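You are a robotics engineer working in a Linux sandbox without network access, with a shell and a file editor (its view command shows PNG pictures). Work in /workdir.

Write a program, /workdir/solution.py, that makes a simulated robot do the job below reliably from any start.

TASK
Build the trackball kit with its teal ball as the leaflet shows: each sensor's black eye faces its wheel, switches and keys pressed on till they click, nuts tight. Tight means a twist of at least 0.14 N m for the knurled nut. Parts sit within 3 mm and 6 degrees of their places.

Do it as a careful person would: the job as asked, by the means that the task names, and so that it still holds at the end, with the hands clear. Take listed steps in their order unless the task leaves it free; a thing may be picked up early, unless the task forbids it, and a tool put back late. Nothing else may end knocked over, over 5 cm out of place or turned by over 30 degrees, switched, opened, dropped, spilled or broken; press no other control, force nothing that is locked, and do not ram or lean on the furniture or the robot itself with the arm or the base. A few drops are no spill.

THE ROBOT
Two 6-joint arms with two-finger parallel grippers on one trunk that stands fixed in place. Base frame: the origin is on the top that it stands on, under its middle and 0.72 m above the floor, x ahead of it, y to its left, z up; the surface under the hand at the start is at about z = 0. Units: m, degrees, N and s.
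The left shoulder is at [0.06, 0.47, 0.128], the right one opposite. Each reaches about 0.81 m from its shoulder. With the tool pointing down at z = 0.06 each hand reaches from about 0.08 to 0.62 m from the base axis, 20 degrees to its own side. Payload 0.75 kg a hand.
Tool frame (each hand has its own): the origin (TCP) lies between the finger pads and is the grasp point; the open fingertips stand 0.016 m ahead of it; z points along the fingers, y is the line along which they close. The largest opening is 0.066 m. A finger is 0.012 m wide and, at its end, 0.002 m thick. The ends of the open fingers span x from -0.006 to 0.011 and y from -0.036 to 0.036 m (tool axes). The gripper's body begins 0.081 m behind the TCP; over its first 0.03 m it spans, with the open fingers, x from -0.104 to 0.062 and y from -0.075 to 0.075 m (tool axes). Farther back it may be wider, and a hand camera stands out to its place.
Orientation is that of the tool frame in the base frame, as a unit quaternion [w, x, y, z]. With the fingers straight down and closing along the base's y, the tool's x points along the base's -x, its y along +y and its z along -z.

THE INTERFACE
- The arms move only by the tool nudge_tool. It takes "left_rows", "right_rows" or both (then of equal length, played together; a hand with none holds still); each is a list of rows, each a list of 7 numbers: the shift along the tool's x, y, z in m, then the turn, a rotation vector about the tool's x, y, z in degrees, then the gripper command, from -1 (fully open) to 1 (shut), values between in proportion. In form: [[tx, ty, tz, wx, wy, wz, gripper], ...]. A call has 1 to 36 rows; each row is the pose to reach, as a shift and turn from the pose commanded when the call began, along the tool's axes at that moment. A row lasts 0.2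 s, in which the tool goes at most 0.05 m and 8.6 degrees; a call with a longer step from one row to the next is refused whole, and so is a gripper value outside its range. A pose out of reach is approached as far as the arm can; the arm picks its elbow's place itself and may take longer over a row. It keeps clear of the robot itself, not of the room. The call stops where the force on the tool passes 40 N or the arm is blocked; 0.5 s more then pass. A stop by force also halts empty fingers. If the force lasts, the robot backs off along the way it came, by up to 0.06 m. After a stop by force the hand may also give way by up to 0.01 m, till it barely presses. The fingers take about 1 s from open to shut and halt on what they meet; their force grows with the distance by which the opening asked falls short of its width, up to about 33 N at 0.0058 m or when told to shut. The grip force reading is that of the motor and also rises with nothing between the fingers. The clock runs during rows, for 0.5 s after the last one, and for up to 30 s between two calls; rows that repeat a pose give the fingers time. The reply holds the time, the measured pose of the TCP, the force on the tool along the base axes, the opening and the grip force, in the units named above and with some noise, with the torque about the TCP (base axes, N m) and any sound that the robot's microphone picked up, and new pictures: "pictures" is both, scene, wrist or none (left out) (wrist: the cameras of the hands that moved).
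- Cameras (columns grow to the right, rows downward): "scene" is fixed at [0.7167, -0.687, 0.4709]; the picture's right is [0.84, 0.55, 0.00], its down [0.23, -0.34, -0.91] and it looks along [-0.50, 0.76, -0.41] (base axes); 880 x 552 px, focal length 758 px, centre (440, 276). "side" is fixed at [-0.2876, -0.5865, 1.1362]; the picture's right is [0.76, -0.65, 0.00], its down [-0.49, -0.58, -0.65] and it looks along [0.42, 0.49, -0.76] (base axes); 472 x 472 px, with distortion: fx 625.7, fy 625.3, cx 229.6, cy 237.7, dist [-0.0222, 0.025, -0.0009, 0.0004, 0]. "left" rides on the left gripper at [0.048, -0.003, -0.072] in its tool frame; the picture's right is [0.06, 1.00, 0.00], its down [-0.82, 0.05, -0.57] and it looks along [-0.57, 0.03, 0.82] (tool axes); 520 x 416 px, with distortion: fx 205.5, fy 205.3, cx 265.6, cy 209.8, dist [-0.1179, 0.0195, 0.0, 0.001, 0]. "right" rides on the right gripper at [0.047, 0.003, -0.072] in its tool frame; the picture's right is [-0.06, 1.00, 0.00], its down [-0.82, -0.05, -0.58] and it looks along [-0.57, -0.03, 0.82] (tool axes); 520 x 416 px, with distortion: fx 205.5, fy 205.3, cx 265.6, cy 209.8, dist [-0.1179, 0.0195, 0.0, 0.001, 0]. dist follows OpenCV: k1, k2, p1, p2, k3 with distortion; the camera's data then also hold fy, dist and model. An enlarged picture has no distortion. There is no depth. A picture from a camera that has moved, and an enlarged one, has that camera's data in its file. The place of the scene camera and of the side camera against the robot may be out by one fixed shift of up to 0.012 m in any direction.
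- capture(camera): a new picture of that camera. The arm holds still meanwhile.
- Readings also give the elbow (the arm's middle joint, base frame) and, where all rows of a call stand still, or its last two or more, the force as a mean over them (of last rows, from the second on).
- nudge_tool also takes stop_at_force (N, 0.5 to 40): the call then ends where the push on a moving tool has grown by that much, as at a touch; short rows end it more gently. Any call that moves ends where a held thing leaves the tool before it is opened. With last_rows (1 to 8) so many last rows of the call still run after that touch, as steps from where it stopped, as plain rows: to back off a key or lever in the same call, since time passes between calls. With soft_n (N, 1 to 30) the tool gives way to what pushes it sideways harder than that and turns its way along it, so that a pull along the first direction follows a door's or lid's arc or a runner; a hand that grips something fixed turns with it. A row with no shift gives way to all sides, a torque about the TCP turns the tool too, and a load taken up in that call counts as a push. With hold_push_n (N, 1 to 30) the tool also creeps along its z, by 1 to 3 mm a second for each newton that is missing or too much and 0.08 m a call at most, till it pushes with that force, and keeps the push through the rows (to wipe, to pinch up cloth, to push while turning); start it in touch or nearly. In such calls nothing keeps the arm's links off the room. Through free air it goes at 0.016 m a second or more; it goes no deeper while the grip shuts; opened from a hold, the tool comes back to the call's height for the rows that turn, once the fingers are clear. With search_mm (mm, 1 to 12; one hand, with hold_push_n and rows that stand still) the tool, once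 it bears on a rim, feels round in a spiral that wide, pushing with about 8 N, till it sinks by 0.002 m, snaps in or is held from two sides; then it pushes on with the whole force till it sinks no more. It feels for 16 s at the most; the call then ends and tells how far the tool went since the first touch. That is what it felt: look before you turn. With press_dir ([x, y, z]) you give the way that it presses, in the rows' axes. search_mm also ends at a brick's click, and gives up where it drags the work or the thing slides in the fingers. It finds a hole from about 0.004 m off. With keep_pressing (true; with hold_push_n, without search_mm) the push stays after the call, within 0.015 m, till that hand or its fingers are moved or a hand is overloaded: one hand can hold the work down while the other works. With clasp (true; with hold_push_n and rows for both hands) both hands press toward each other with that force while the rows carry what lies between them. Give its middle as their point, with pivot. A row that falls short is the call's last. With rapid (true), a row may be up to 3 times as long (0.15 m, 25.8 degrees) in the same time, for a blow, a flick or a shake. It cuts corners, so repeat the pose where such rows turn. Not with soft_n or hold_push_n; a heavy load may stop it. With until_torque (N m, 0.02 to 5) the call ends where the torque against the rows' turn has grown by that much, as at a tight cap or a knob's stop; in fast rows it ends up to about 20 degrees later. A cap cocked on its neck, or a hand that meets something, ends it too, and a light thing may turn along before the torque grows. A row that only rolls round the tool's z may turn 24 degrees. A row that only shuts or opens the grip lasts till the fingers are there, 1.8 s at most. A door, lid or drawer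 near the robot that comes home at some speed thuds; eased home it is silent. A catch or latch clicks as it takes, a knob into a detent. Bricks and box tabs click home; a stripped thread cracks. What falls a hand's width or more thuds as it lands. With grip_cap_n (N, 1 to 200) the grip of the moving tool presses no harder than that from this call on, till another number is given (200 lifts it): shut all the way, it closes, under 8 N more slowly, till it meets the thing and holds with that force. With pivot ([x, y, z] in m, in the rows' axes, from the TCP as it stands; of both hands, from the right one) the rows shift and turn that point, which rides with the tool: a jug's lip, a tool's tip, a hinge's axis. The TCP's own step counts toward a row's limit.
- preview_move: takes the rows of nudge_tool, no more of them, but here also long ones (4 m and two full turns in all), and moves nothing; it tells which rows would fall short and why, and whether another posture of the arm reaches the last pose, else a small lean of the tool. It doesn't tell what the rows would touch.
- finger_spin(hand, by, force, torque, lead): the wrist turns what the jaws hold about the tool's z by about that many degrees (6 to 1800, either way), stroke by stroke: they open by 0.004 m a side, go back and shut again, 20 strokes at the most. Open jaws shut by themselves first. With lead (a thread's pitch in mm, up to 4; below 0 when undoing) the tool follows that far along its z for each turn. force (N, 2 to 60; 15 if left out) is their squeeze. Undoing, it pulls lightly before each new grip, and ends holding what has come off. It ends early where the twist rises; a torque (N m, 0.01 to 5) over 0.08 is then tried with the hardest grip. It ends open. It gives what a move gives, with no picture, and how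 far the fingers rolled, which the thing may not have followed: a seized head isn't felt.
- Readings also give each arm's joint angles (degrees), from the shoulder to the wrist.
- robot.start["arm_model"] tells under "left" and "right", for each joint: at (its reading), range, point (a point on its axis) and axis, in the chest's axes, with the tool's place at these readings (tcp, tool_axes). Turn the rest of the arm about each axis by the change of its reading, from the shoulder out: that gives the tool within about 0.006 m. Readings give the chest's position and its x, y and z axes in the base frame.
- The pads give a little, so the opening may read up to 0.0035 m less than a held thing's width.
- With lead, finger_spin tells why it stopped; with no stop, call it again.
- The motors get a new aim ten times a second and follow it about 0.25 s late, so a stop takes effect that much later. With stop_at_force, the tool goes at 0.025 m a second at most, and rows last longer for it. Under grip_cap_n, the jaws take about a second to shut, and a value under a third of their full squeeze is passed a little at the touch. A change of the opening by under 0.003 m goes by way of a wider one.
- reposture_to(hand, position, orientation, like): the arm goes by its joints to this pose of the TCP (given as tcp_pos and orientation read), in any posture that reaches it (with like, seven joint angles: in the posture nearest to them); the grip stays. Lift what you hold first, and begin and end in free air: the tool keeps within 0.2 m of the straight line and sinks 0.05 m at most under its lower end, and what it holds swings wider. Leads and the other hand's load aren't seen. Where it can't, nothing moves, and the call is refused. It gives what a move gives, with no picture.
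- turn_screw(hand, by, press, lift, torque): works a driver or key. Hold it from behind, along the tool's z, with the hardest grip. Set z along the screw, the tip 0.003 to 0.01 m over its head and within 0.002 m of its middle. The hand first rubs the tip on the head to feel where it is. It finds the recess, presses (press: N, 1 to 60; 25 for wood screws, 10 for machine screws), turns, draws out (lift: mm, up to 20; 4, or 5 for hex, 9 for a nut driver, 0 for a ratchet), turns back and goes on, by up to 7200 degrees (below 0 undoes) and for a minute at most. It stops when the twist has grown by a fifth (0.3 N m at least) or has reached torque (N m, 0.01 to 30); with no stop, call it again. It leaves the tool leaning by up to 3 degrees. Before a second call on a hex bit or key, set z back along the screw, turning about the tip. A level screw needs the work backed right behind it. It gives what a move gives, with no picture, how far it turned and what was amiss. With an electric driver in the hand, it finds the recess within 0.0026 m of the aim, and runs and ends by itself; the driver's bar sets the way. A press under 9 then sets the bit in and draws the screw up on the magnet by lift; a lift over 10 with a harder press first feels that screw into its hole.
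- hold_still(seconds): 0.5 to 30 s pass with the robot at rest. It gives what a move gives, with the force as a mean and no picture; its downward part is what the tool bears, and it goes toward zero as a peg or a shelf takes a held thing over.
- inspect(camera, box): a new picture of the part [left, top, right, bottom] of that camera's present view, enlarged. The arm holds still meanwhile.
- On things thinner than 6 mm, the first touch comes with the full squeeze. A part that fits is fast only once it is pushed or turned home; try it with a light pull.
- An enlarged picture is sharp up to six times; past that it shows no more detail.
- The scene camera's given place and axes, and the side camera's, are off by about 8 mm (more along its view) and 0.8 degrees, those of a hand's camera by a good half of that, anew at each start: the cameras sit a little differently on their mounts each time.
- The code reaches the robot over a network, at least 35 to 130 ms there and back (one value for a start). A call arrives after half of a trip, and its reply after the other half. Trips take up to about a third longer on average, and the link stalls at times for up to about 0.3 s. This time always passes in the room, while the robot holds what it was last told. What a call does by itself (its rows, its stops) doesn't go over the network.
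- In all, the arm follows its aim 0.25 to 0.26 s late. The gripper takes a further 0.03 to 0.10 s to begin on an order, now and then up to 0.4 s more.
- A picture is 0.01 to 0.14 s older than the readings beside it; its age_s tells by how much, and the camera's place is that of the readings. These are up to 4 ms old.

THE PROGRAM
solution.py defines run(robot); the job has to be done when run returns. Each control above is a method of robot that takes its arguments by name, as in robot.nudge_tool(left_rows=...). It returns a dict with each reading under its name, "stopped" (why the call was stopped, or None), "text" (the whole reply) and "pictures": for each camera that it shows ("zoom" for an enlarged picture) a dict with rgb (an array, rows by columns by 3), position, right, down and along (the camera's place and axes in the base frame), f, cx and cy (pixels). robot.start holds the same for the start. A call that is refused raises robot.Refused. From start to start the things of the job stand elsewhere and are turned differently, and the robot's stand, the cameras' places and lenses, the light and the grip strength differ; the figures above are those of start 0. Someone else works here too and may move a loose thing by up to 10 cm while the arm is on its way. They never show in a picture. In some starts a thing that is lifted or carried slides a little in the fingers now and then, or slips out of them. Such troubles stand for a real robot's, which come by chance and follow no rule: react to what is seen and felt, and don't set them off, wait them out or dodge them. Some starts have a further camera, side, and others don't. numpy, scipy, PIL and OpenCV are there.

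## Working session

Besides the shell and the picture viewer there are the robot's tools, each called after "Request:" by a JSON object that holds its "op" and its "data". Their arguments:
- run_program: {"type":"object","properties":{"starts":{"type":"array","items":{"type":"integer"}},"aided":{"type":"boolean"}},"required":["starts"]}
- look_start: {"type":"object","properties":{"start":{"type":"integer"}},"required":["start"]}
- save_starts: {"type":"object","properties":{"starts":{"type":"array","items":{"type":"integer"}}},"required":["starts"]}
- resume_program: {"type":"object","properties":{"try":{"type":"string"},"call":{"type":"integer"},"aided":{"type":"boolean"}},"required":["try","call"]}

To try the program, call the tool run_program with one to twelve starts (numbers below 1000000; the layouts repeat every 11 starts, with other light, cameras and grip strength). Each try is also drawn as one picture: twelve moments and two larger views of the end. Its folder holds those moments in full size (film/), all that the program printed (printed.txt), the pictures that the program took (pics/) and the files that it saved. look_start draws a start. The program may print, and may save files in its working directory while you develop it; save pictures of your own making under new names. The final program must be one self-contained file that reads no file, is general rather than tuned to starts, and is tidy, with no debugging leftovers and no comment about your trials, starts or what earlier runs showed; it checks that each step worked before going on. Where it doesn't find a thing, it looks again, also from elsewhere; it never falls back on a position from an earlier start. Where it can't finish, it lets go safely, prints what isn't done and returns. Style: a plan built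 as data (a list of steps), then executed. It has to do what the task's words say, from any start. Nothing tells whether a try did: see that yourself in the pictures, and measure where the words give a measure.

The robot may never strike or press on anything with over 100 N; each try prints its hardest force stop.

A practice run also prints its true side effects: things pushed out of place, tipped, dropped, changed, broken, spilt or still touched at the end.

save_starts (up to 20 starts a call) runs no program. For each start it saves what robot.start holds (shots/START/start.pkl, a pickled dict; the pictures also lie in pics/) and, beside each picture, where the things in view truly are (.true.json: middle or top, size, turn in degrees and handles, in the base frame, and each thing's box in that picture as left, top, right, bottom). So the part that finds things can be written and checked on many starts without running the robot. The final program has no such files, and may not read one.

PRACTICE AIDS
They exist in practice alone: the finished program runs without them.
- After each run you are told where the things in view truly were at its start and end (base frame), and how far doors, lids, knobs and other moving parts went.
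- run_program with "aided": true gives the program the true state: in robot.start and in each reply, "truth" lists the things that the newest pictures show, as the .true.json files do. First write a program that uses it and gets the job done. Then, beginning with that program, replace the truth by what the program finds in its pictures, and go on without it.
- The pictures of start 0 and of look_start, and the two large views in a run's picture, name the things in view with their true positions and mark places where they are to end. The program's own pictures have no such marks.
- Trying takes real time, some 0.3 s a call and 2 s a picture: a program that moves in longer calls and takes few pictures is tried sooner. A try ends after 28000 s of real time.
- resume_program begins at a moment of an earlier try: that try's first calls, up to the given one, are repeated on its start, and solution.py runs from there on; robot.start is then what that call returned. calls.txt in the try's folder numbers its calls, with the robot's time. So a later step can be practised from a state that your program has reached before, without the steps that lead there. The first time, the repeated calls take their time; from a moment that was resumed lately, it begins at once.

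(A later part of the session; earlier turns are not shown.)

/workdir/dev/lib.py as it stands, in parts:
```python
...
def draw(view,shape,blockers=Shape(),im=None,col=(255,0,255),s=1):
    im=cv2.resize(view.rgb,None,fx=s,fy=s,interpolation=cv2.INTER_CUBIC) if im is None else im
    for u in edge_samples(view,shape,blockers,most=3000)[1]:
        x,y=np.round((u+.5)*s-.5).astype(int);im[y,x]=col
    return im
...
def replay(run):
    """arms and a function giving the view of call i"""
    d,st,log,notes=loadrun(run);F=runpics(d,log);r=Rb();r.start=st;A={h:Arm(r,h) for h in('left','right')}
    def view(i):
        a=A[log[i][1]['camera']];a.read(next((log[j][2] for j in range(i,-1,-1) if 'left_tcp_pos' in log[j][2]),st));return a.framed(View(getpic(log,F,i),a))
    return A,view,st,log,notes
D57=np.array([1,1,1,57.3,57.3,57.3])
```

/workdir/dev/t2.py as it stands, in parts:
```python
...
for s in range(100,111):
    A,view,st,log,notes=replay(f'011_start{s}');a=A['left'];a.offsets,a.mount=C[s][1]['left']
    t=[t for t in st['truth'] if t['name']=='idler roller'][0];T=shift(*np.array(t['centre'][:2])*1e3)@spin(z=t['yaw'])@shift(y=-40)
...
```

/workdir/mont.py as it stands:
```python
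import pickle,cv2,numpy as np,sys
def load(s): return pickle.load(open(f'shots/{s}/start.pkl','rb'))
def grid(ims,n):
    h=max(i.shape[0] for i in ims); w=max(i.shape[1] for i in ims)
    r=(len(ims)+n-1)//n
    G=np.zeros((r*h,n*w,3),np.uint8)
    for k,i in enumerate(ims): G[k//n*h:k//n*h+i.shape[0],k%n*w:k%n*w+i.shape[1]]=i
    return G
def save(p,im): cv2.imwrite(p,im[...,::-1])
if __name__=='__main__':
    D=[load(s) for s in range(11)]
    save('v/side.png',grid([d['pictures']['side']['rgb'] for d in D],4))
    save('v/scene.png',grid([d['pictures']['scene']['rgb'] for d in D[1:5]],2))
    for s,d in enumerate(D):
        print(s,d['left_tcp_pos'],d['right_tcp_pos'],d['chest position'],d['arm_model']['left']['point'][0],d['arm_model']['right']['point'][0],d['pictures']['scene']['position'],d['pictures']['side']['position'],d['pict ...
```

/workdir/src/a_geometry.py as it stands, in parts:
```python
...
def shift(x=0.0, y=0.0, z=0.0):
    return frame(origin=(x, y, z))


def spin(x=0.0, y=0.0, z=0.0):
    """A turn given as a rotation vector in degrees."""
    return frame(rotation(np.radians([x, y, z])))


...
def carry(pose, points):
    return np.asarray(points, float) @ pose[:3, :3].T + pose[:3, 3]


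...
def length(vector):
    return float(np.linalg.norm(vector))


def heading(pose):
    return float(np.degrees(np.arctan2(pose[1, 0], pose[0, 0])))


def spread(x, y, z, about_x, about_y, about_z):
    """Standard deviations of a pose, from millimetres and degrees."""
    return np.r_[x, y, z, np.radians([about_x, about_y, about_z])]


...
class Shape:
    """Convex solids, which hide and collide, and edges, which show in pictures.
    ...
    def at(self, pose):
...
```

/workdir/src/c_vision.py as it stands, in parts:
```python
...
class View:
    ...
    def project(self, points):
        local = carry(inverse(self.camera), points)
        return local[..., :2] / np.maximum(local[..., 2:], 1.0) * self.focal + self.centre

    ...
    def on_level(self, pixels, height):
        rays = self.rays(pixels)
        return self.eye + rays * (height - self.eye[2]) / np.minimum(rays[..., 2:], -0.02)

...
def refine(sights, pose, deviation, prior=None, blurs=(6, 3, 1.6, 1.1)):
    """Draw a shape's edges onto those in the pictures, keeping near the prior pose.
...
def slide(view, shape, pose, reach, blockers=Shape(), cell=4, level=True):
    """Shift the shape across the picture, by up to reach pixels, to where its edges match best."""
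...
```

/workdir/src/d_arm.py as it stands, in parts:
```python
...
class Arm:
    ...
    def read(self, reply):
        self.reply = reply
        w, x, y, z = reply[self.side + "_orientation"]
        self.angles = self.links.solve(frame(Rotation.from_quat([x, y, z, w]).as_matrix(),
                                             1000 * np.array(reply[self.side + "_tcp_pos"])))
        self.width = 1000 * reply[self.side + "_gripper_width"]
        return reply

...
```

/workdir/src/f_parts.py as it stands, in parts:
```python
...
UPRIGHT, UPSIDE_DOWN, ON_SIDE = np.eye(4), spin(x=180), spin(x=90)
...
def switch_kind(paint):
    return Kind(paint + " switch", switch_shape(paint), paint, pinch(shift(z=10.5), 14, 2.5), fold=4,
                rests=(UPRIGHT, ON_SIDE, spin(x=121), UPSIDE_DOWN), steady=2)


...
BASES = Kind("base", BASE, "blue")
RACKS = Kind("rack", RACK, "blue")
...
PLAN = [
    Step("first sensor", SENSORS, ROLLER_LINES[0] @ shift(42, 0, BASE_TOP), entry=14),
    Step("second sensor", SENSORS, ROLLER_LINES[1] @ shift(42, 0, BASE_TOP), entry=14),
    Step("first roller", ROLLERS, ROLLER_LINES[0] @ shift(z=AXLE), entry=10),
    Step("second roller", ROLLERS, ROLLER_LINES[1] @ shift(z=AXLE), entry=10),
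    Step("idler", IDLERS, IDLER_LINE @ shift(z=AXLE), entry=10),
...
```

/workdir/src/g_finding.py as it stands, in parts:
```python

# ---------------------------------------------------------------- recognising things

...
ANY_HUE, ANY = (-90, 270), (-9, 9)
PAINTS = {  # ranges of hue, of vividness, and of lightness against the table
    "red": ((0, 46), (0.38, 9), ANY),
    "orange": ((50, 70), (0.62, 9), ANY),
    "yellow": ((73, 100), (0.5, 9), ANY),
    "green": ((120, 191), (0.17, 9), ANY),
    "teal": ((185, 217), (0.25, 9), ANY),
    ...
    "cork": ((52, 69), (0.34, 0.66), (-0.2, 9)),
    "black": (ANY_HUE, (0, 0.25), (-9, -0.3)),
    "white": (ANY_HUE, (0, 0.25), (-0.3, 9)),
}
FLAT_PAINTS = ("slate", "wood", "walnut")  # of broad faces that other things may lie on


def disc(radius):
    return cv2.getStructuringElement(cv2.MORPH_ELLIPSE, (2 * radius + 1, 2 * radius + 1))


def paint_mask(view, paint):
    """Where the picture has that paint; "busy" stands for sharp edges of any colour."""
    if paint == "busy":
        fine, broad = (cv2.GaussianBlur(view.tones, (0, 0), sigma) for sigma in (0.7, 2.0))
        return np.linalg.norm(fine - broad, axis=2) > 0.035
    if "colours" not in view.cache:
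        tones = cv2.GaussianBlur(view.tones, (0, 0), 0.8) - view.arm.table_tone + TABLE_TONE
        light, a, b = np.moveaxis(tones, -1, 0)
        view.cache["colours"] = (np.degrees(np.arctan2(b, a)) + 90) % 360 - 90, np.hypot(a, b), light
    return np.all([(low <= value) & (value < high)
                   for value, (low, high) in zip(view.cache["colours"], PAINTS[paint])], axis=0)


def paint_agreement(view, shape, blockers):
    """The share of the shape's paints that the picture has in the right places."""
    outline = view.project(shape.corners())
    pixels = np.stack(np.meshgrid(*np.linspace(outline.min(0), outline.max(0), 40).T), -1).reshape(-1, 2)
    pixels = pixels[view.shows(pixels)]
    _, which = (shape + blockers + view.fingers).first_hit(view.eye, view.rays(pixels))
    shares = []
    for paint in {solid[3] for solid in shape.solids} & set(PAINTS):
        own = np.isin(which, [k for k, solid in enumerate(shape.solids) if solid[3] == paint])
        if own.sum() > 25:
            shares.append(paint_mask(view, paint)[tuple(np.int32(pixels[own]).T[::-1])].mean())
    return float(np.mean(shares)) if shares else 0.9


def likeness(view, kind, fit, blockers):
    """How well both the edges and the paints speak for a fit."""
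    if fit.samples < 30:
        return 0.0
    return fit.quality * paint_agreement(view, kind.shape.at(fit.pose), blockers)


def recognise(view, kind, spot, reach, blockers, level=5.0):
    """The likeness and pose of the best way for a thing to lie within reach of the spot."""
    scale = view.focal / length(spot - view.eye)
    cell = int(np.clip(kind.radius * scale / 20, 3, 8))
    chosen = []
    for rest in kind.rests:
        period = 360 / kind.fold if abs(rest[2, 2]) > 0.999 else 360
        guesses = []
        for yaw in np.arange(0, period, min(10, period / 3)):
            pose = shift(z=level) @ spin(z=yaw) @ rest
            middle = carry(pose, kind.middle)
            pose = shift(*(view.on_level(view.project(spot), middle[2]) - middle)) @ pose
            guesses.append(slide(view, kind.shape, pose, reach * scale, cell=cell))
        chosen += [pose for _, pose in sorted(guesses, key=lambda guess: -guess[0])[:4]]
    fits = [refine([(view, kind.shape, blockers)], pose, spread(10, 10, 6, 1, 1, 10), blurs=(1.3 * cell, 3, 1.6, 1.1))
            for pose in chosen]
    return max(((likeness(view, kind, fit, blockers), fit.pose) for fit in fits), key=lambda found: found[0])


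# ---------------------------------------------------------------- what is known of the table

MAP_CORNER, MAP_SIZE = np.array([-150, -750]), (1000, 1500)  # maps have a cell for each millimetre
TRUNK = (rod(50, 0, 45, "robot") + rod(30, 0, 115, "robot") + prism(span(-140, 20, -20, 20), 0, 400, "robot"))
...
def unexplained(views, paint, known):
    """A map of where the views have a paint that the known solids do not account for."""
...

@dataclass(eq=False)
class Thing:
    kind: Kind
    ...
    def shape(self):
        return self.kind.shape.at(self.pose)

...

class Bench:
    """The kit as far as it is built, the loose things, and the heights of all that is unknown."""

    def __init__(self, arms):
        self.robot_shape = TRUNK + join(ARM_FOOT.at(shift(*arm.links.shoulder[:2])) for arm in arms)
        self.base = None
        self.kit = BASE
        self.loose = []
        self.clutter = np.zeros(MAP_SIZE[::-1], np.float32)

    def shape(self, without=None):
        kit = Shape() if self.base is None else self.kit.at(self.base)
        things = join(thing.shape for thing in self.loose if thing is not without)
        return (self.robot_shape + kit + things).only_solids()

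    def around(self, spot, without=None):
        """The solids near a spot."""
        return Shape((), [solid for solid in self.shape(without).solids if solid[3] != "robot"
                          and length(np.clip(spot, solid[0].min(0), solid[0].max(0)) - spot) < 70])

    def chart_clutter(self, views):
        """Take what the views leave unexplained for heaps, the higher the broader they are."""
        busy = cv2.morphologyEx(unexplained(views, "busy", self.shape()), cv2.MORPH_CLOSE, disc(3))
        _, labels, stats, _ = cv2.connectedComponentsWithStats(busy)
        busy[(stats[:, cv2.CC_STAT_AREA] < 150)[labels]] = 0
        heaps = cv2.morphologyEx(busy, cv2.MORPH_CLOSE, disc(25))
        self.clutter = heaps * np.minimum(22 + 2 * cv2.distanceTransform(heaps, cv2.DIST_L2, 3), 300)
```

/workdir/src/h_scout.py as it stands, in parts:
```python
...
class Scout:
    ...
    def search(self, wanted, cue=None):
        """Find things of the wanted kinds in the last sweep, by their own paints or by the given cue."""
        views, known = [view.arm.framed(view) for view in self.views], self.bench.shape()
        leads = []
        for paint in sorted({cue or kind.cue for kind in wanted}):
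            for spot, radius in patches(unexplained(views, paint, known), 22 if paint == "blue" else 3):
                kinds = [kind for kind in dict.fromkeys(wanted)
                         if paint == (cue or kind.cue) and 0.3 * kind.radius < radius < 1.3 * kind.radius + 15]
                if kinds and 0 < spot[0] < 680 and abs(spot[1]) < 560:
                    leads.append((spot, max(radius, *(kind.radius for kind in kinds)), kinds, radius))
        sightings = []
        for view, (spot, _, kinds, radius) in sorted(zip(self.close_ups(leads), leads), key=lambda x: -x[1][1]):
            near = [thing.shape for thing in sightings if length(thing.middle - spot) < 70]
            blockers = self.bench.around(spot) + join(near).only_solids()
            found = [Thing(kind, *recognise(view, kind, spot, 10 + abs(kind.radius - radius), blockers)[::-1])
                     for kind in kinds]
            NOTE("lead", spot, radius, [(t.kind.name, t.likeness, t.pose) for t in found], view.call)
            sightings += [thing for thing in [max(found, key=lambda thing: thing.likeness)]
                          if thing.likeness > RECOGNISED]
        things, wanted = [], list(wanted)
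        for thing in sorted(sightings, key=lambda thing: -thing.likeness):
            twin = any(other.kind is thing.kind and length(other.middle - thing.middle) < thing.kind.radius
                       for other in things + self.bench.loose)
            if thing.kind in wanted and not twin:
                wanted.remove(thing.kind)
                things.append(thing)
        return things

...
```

```bash
cd /workdir; cat >> dev/lib.py <<'E'
def NOTE(*a): pass
TN={'trackball base':'base','slotted roller':'slotted roller','idler roller':'idler','wheel sensor':'sensor','top plate':'top plate','thumb wheel ring':'ring','resin ball':'teal ball','switch board':'switch board','wrist rest':'wrist rest','knurled nut':'nut','key switch':'switch','key cap':'key'}
KINDS={k.name:k for k in [s.kind for s in PLAN]+[BASES,RACKS]}
def calibrated(run):
    A,view,st,log,notes=replay(run);c=[n for n in notes if n[1]=='calib'][-1]
    for a,x in zip(A.values(),c[4]): a.offsets,a.stand,a.mount,a.table_tone=x
    return A,view,st,log,notes,c[3]
E
cat > dev/sv.py <<'E'
from lib import *
for run in sys.argv[1:]:
    A,view,st,log,notes,base=calibrated(run);ims=[]
    print(run,[round(n[2],2) for n in notes if n[1] in('mount','cpu')])
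    for n in notes:
        if n[1]=='calib': print(np.array(n[2]),(np.array(n[5])*D57).std(0),[x[1].round(1).tolist() for x in n[4]])
        if n[1]=='lead':
            nm,l,P=max(n[4],key=lambda x:x[1]);v=view(n[5]);im=cv2.resize(draw(v,KINDS[nm].shape.at(P)),(234,188),interpolation=cv2.INTER_AREA)
            cv2.putText(im,f'{nm} {l:.2f} r{n[3]:.0f}',(2,14),0,.5,(255,255,255),1);ims.append(im)
        if n[1]=='loose':
            for nm,l,P in n[2]+[('base',0,base)]:
                m=carry(P,KINDS[nm].middle);t=min(st['truth'],key=lambda t:length(np.array(t['centre'])*1e3-m));print('  ',nm,round(l,2),(m-np.array(t['centre'])*1e3).round(0),round(heading(P)-t['yaw']),round(P[2,2],1),end=';')
            print()
save('v/a.png',grid(ims+[cv2.resize(cv2.imread(f'runs/{run}/clutter.png').transpose(1,0,2)[::-1,::-1],(234,188),interpolation=cv2.INTER_AREA)],7))
E
python dev/sv.py 015_start100 015_start101
```

```text
015_start100 [0.82, 0.87, 39.91]
[0.73 0.71 0.73 0.73 0.71 0.71 0.74 0.74 0.74 0.73 0.73 0.75] [0.11 0.15 0.11 0.14 0.06 0.05] [[0.6, 0.0, -1.0], [-0.6, -0.0, -1.3]]
[0.73 0.71 0.72 0.73 0.72 0.72 0.74 0.74 0.74 0.73 0.73 0.75] [0.11 0.15 0.11 0.14 0.06 0.05] [[0.6, 0.0, -0.9], [-0.6, -0.0, -1.3]]
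   yellow switch 0.91 [ 4. -1. -5.] 180 -1.0;   ring 0.87 [ 3. -1. -2.] -128 1.0;   red key 0.85 [ 3.  0. -4.] 180 1.0;   wrist rest 0.84 [  4. -53. -34.] 89 -1.0;   red switch 0.78 [ 3. -1. -8.] -179 -1.0;   teal ball 0.77 [ 5. -0. -5.] 85 1.0;   sensor 0.76 [ 4. -0. -1.] 0 1.0;   idler 0.68 [ 4.  0. -5.] 179 1.0;   switch board 0.63 [ 5. -0. -0.] 0 1.0;   rack 0.57 [  4. -31. -15.] 0 1.0;   slotted roller 0.0 [ 4. -0. -2.] 0 1.0;   slotted roller 0.0 [ 4. -0. -2.] 0 1.0;   sensor 0.41 [ 7. -1. -6.] -1 -1.0;   yellow key 0.37 [ 50. -75. -29.] 144 1.0;   top plate 0.77 [ 5. -1. -3.] -180 1.0;   nut 0.62 [ -2.  -1. -10.] 146 1.0;   nut 0.6 [-1.  0. -9.] -101 1.0;   base 0 [ 4. -1. -1.] 0 1.0;
015_start101 [0.87, 0.84, 42.5]
[0.72 0.7  0.68 0.7  0.7  0.74 0.7  0.7  0.68 0.72 0.68 0.68] [0.13 0.22 0.13 0.09 0.11 0.05] [[0.1, 1.0, -1.5], [-0.1, -1.0, -0.2]]
[0.72 0.69 0.68 0.7  0.7  0.74 0.7  0.7  0.68 0.72 0.68 0.68] [0.13 0.22 0.13 0.09 0.11 0.05] [[0.1, 1.0, -1.5], [-0.1, -1.0, -0.2]]
   yellow switch 0.88 [-5.  0. -5.] -89 -1.0;   ring 0.88 [-5.  1. -2.] -37 1.0;   red switch 0.87 [-6. -1. -9.] -90 -1.0;   yellow key 0.85 [-68.   2. -23.] 117 1.0;   wrist rest 0.82 [-5.  0. -5.] 181 1.0;   sensor 0.78 [-5. -0. -0.] 0 1.0;   top plate 0.77 [-5.  1. -2.] 181 1.0;   sensor 0.72 [-6. -1. -4.] 0 1.0;   idler 0.67 [-6.  0. -6.] 180 1.0;   teal ball 0.66 [-5. -1. -6.] 98 1.0;   switch board 0.61 [-5. -1. -2.] 0 1.0;   red key 0.55 [-2. -0. -5.] 1 1.0;   nut 0.56 [ 19. -73. -10.] 91 -0.0;   nut 0.52 [-11.   0. -10.] -34 1.0;   base 0 [-6.  0. -1.] 1 1.0;
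```

View /workdir/v/a.png

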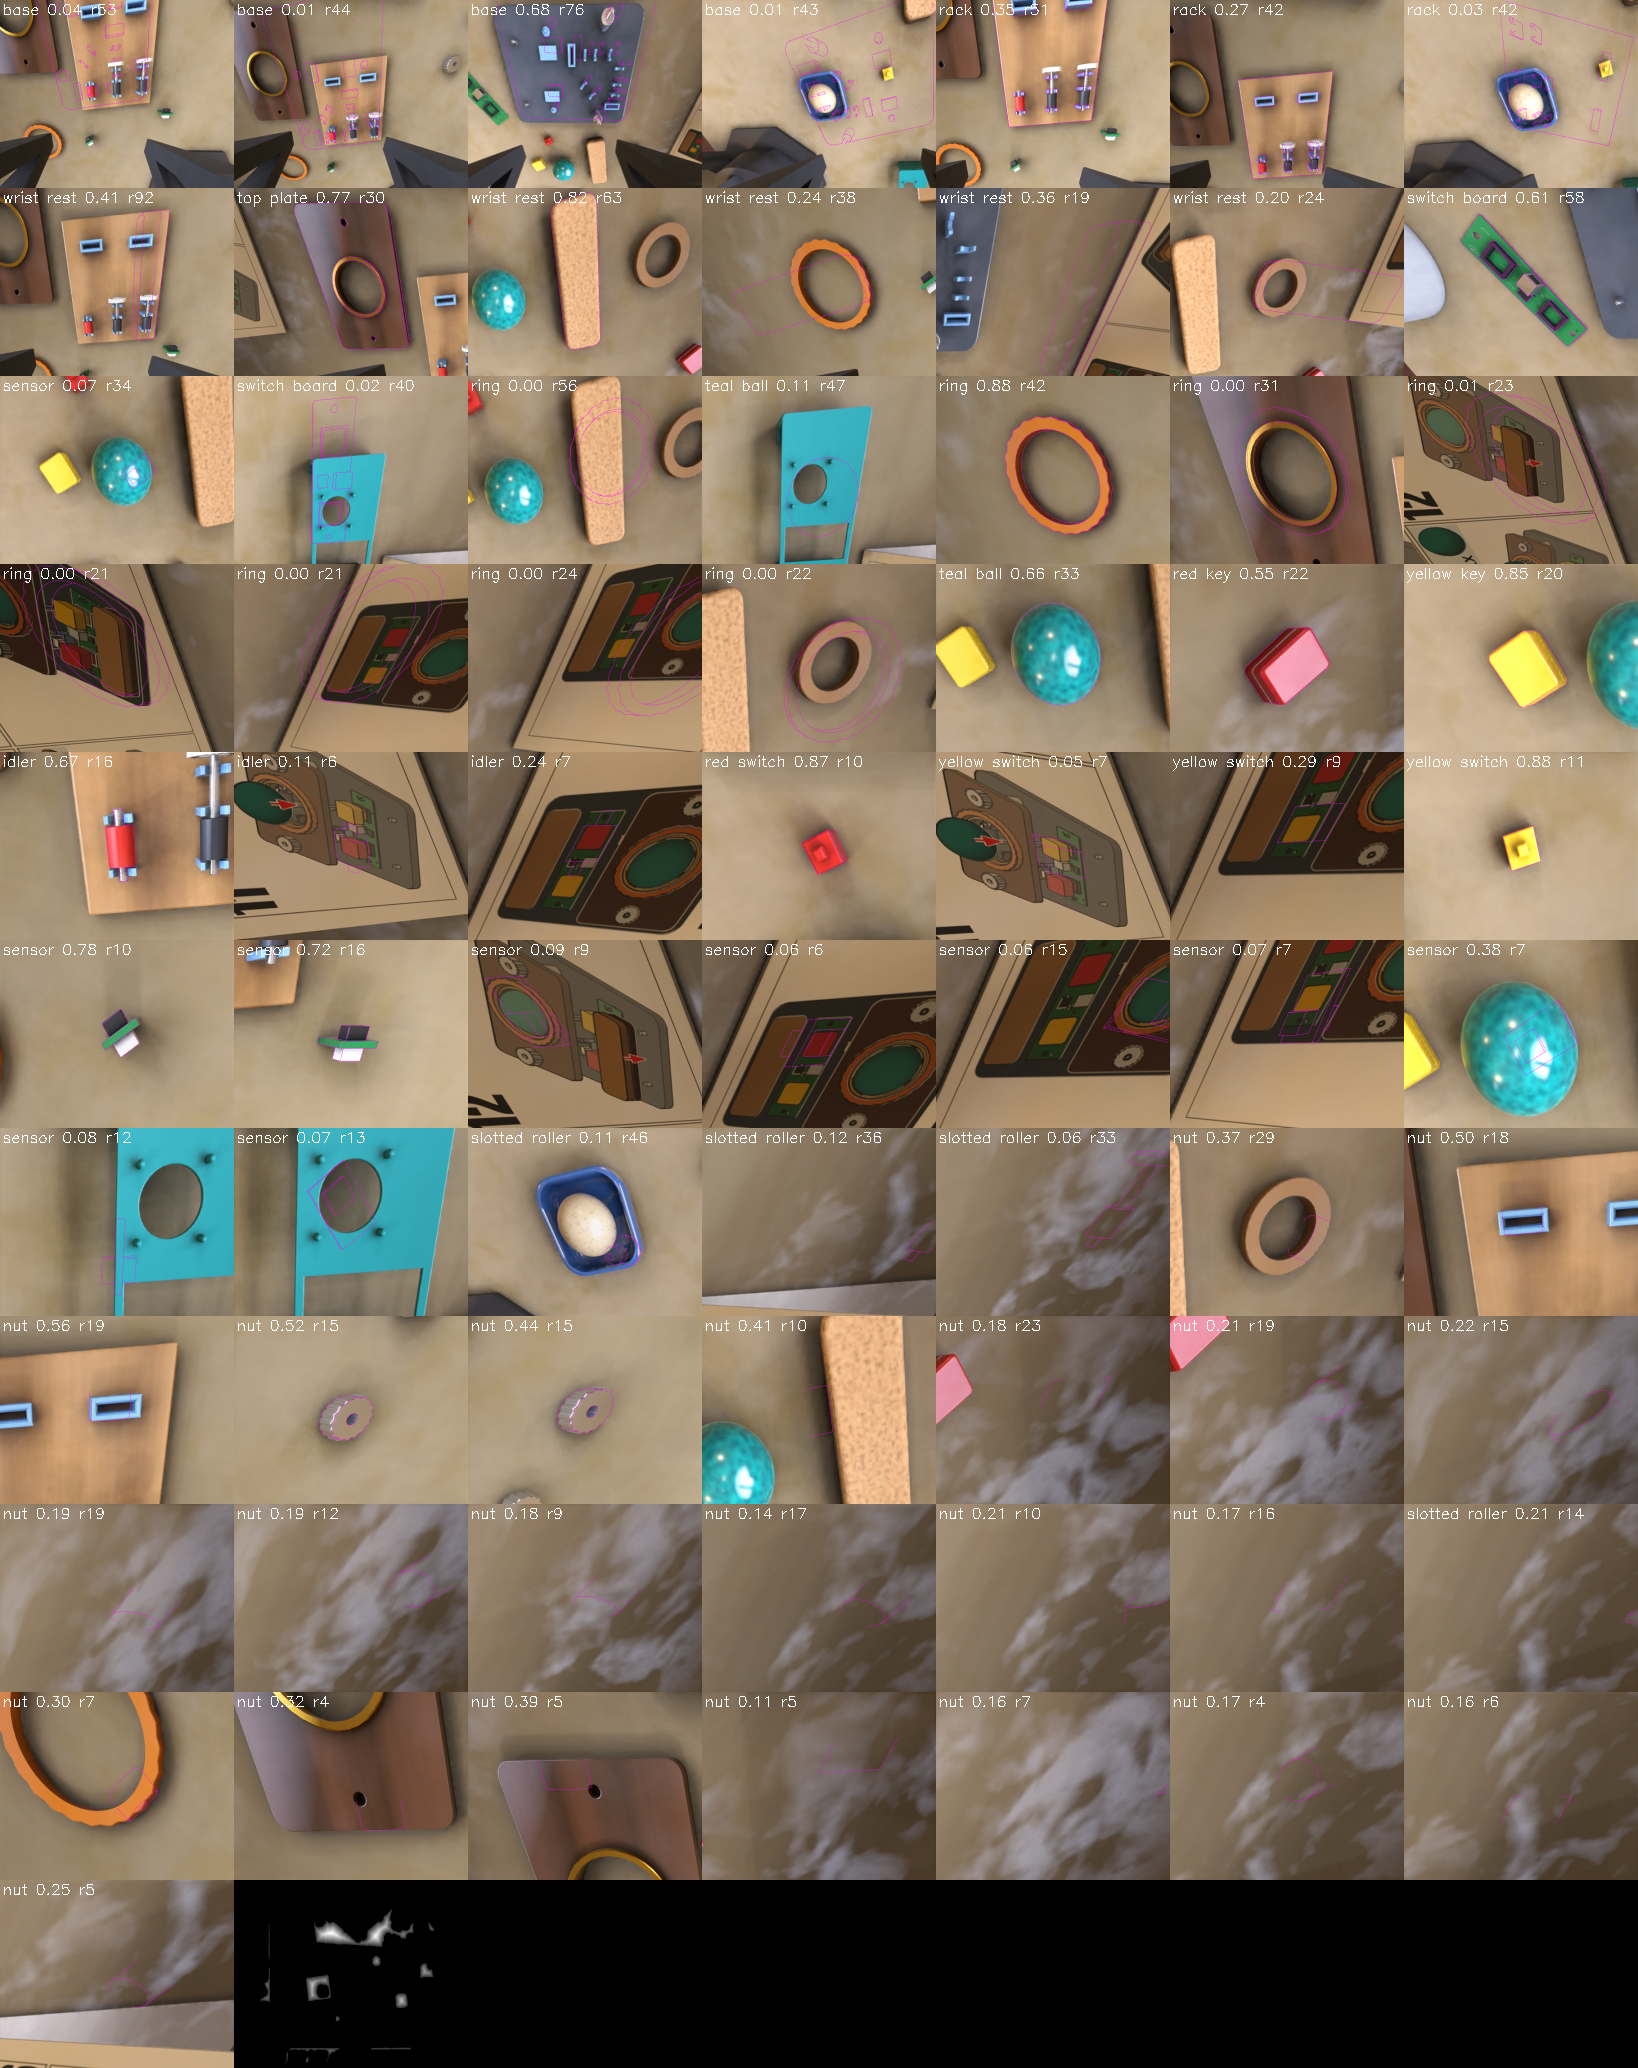

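```bash
cd /workdir; cat > dev/t3.py <<'E'
from lib import *
ims=[]
for s,idx in((101,(3,5,9,11)),(105,(2,3,4,9)),(103,(2,5,9,11))):
    A,view,st,log,notes=replay(f'011_start{s}')
    V=[x[0]-1 for x in notes if x[1]=='survey']
    for i in idx:
        v=view(V[i]);d=np.linalg.norm(v.tones-cv2.GaussianBlur(v.tones,(0,0),1.3),axis=2);d=np.sqrt(cv2.GaussianBlur(d*d,(0,0),1.2))
        im=v.rgb//2;m=np.median(d);print(round(m,4),end=' ')
        for t,c in((.022,(0,0,255)),(.032,(0,255,0)),(.05,(255,255,255))): im[d>t]=c
        ims.append(cv2.resize(im,None,fx=.7,fy=.7,interpolation=cv2.INTER_AREA))
save('v/a.png',grid(ims,4))
E
python dev/t3.py
```

```text
0.0025 0.0025 0.0028 0.0038 0.0037 0.0032 0.0043 0.0045 0.0032 0.0027 0.0024 0.0029 
```

View /workdir/v/a.png

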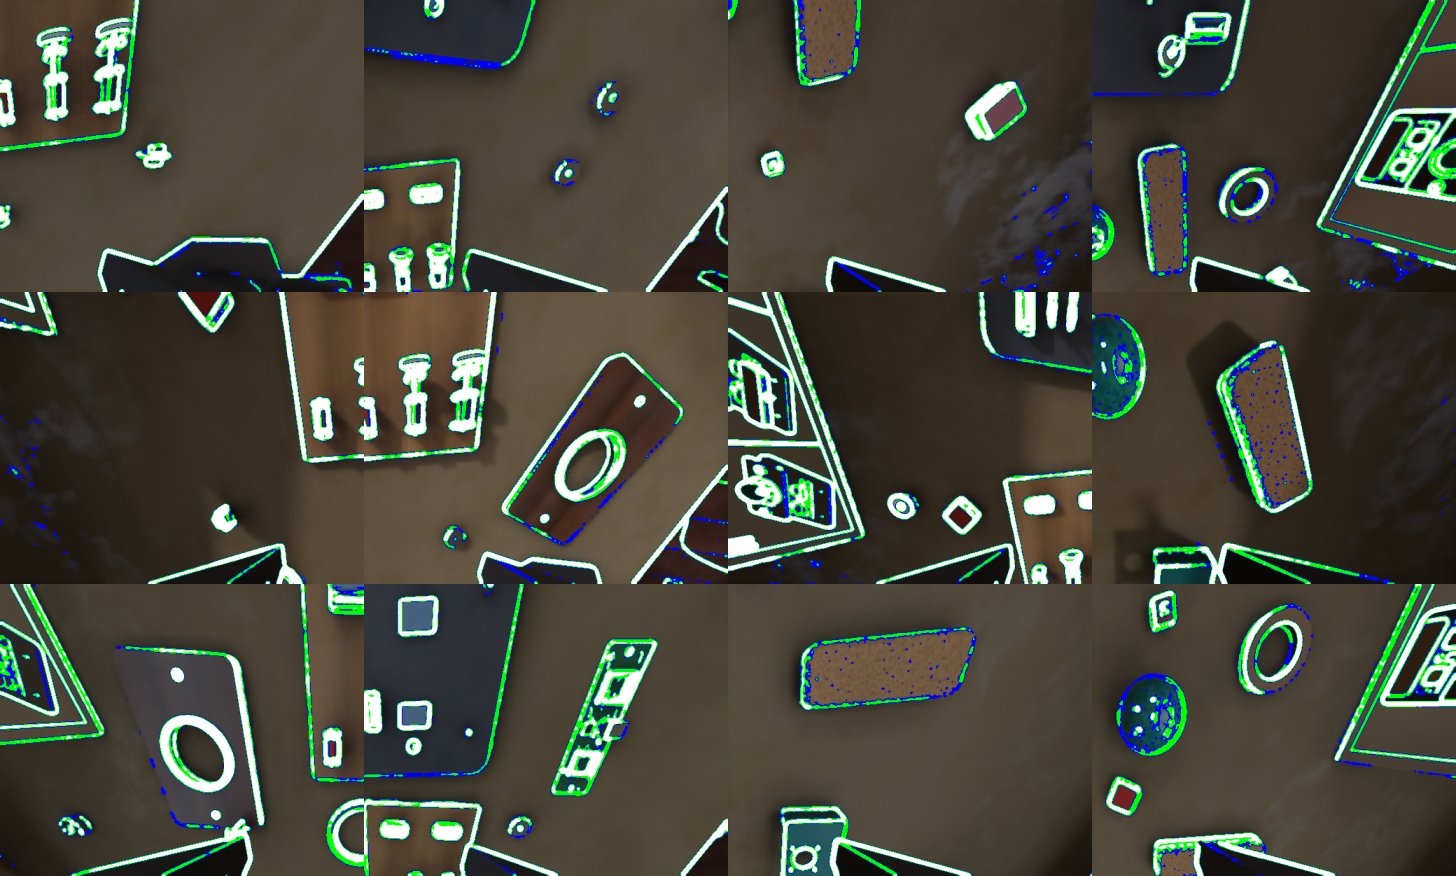

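```bash
cd /workdir; cat > dev/ed.py <<'E'
def sub(f,a,b):
    import glob
    f=glob.glob(f'/workdir/src/{f}_*.py')[0] if len(f)==1 else f
    s=open(f).read();assert s.count(a)==1,(f,a,s.count(a));open(f,'w').write(s.replace(a,b))
def cut(f,a,b,new):
    import glob
    f=glob.glob(f'/workdir/src/{f}_*.py')[0] if len(f)==1 else f
    s=open(f).read();assert s.count(a)==1,(f,a,s.count(a));i=s.index(a);j=s.index(b,i+1) if b else len(s);open(f,'w').write(s[:i]+new+s[j:])
E
cd dev; python - <<'E'
from ed import *
cut('g','''    """Where the picture has that paint;''','    if "colours" not in','''    """Where the picture has that paint, or edges of that sharpness in any colour."""
    if paint in SHARPNESS:
        detail = ((view.tones - cv2.GaussianBlur(view.tones, (0, 0), 1.3)) ** 2).sum(2)
        return cv2.GaussianBlur(detail, (0, 0), 1.2) > SHARPNESS[paint] ** 2
''')
sub('g','''    "black":''','''    "wood": ((30, 72), (0.2, 0.7), ANY),
    "steel": (ANY_HUE, (0, 0.33), ANY),
    "black":''')
sub('g','FLAT_PAINTS =','SHARPNESS = {"faint": 0.016, "busy": 0.025, "sharp": 0.036}\nFLAT_PAINTS =')
sub('g','unexplained(views, "busy", self.shape())','unexplained(views, "sharp", self.shape())')
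cut('g','    shares = []','def likeness','''    shares, weights = [0.9], [0.01]
    for paint in {solid[3] for solid in shape.solids} & set(PAINTS):
        own = np.isin(which, [k for k, solid in enumerate(shape.solids) if solid[3] == paint])
        if own.any():
            shares.append(paint_mask(view, paint)[tuple(np.int32(pixels[own]).T[::-1])].mean())
            weights.append(np.sqrt(own.sum()))
    return float(np.average(shares, weights=weights))


''')
cut('g','def likeness','# ------------','''def recognise(view, kind, spot, reach, blockers, level=5.0):
    """The thing that lies within reach of the spot in the way that edges and paints speak for most."""
    scale = view.focal / length(spot - view.eye)
    cell = int(np.clip(kind.radius * scale / 20, 3, 8))
    things = []
    for rest in kind.rests:
        period = 360 / kind.fold if abs(rest[2, 2]) > 0.999 else 360
        guesses = []
        for yaw in np.arange(0, period, min(10, period / 3)):
            pose = shift(z=level) @ spin(z=yaw) @ rest
            middle = carry(pose, kind.middle)
            pose = shift(*(view.on_level(view.project(spot), middle[2]) - middle)) @ pose
            guesses.append(slide(view, kind.shape, pose, reach * scale, cell=cell))
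        for _, pose in sorted(guesses, key=lambda guess: -guess[0])[:4]:
            fit = refine([(view, kind.shape, blockers)], pose, spread(10, 10, 5, 1, 1, 10),
                         blurs=(1.3 * cell, 3, 1.6, 1.1))
            likeness = fit.quality * paint_agreement(view, kind.shape.at(fit.pose), blockers) * (fit.samples > 30)
            things.append(Thing(kind, fit.pose, likeness * (1.0 if rest is kind.rests[0] else 0.8)))
    return max(things, key=lambda thing: thing.likeness)


''')
s=open('/workdir/src/g_finding.py').read();i=s.index('@dataclass(eq=False)\nclass Thing');j=s.index('class Bench');T=s[i:j];s=s[:i]+s[j:]
s=s.replace('def disc(radius)',T+'def disc(radius)');open('/workdir/src/g_finding.py','w').write(s)
sub('h','''[Thing(kind, *recognise(view, kind, spot, 10 + abs(kind.radius - radius), blockers)[::-1])
                     for kind in kinds]''','''[recognise(view, kind, spot, 10 + abs(kind.radius - radius), blockers) for kind in kinds]''')
sub('f','rests=(UPRIGHT, ON_SIDE, spin(x=121), UPSIDE_DOWN)','rests=(UPRIGHT, ON_SIDE, spin(x=121))')
E
cd ..; cat > dev/sv2.py <<'E'
from lib import *
import time
ims=[]
only=sys.argv[1].split(',')
for run in sys.argv[2:]:
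    A,view,st,log,notes,base=calibrated(run)
    for n in notes:
        if n[1]=='lead' and any(x[0] in only for x in n[4]) and max(x[1] for x in n[4])>.3:
            v=view(n[5]);t=max((recognise(v,KINDS[x[0]],n[2],10+abs(KINDS[x[0]].radius-n[3]),Shape()) for x in n[4]),key=lambda t:t.likeness)
            im=cv2.resize(draw(v,t.shape),(260,208),interpolation=cv2.INTER_AREA)
            cv2.putText(im,f'{t.kind.name} {t.likeness:.2f} r{n[3]:.0f} {t.pose[2,2]:.1f} z{t.pose[2,3]:.0f}',(2,14),0,.45,(255,255,255),1);ims.append(im)
save('v/a.png',grid(ims,6))
E
python dev/sv2.py 'rack,wrist rest,yellow key,sensor' 015_start100
```

```text
(no output)
```

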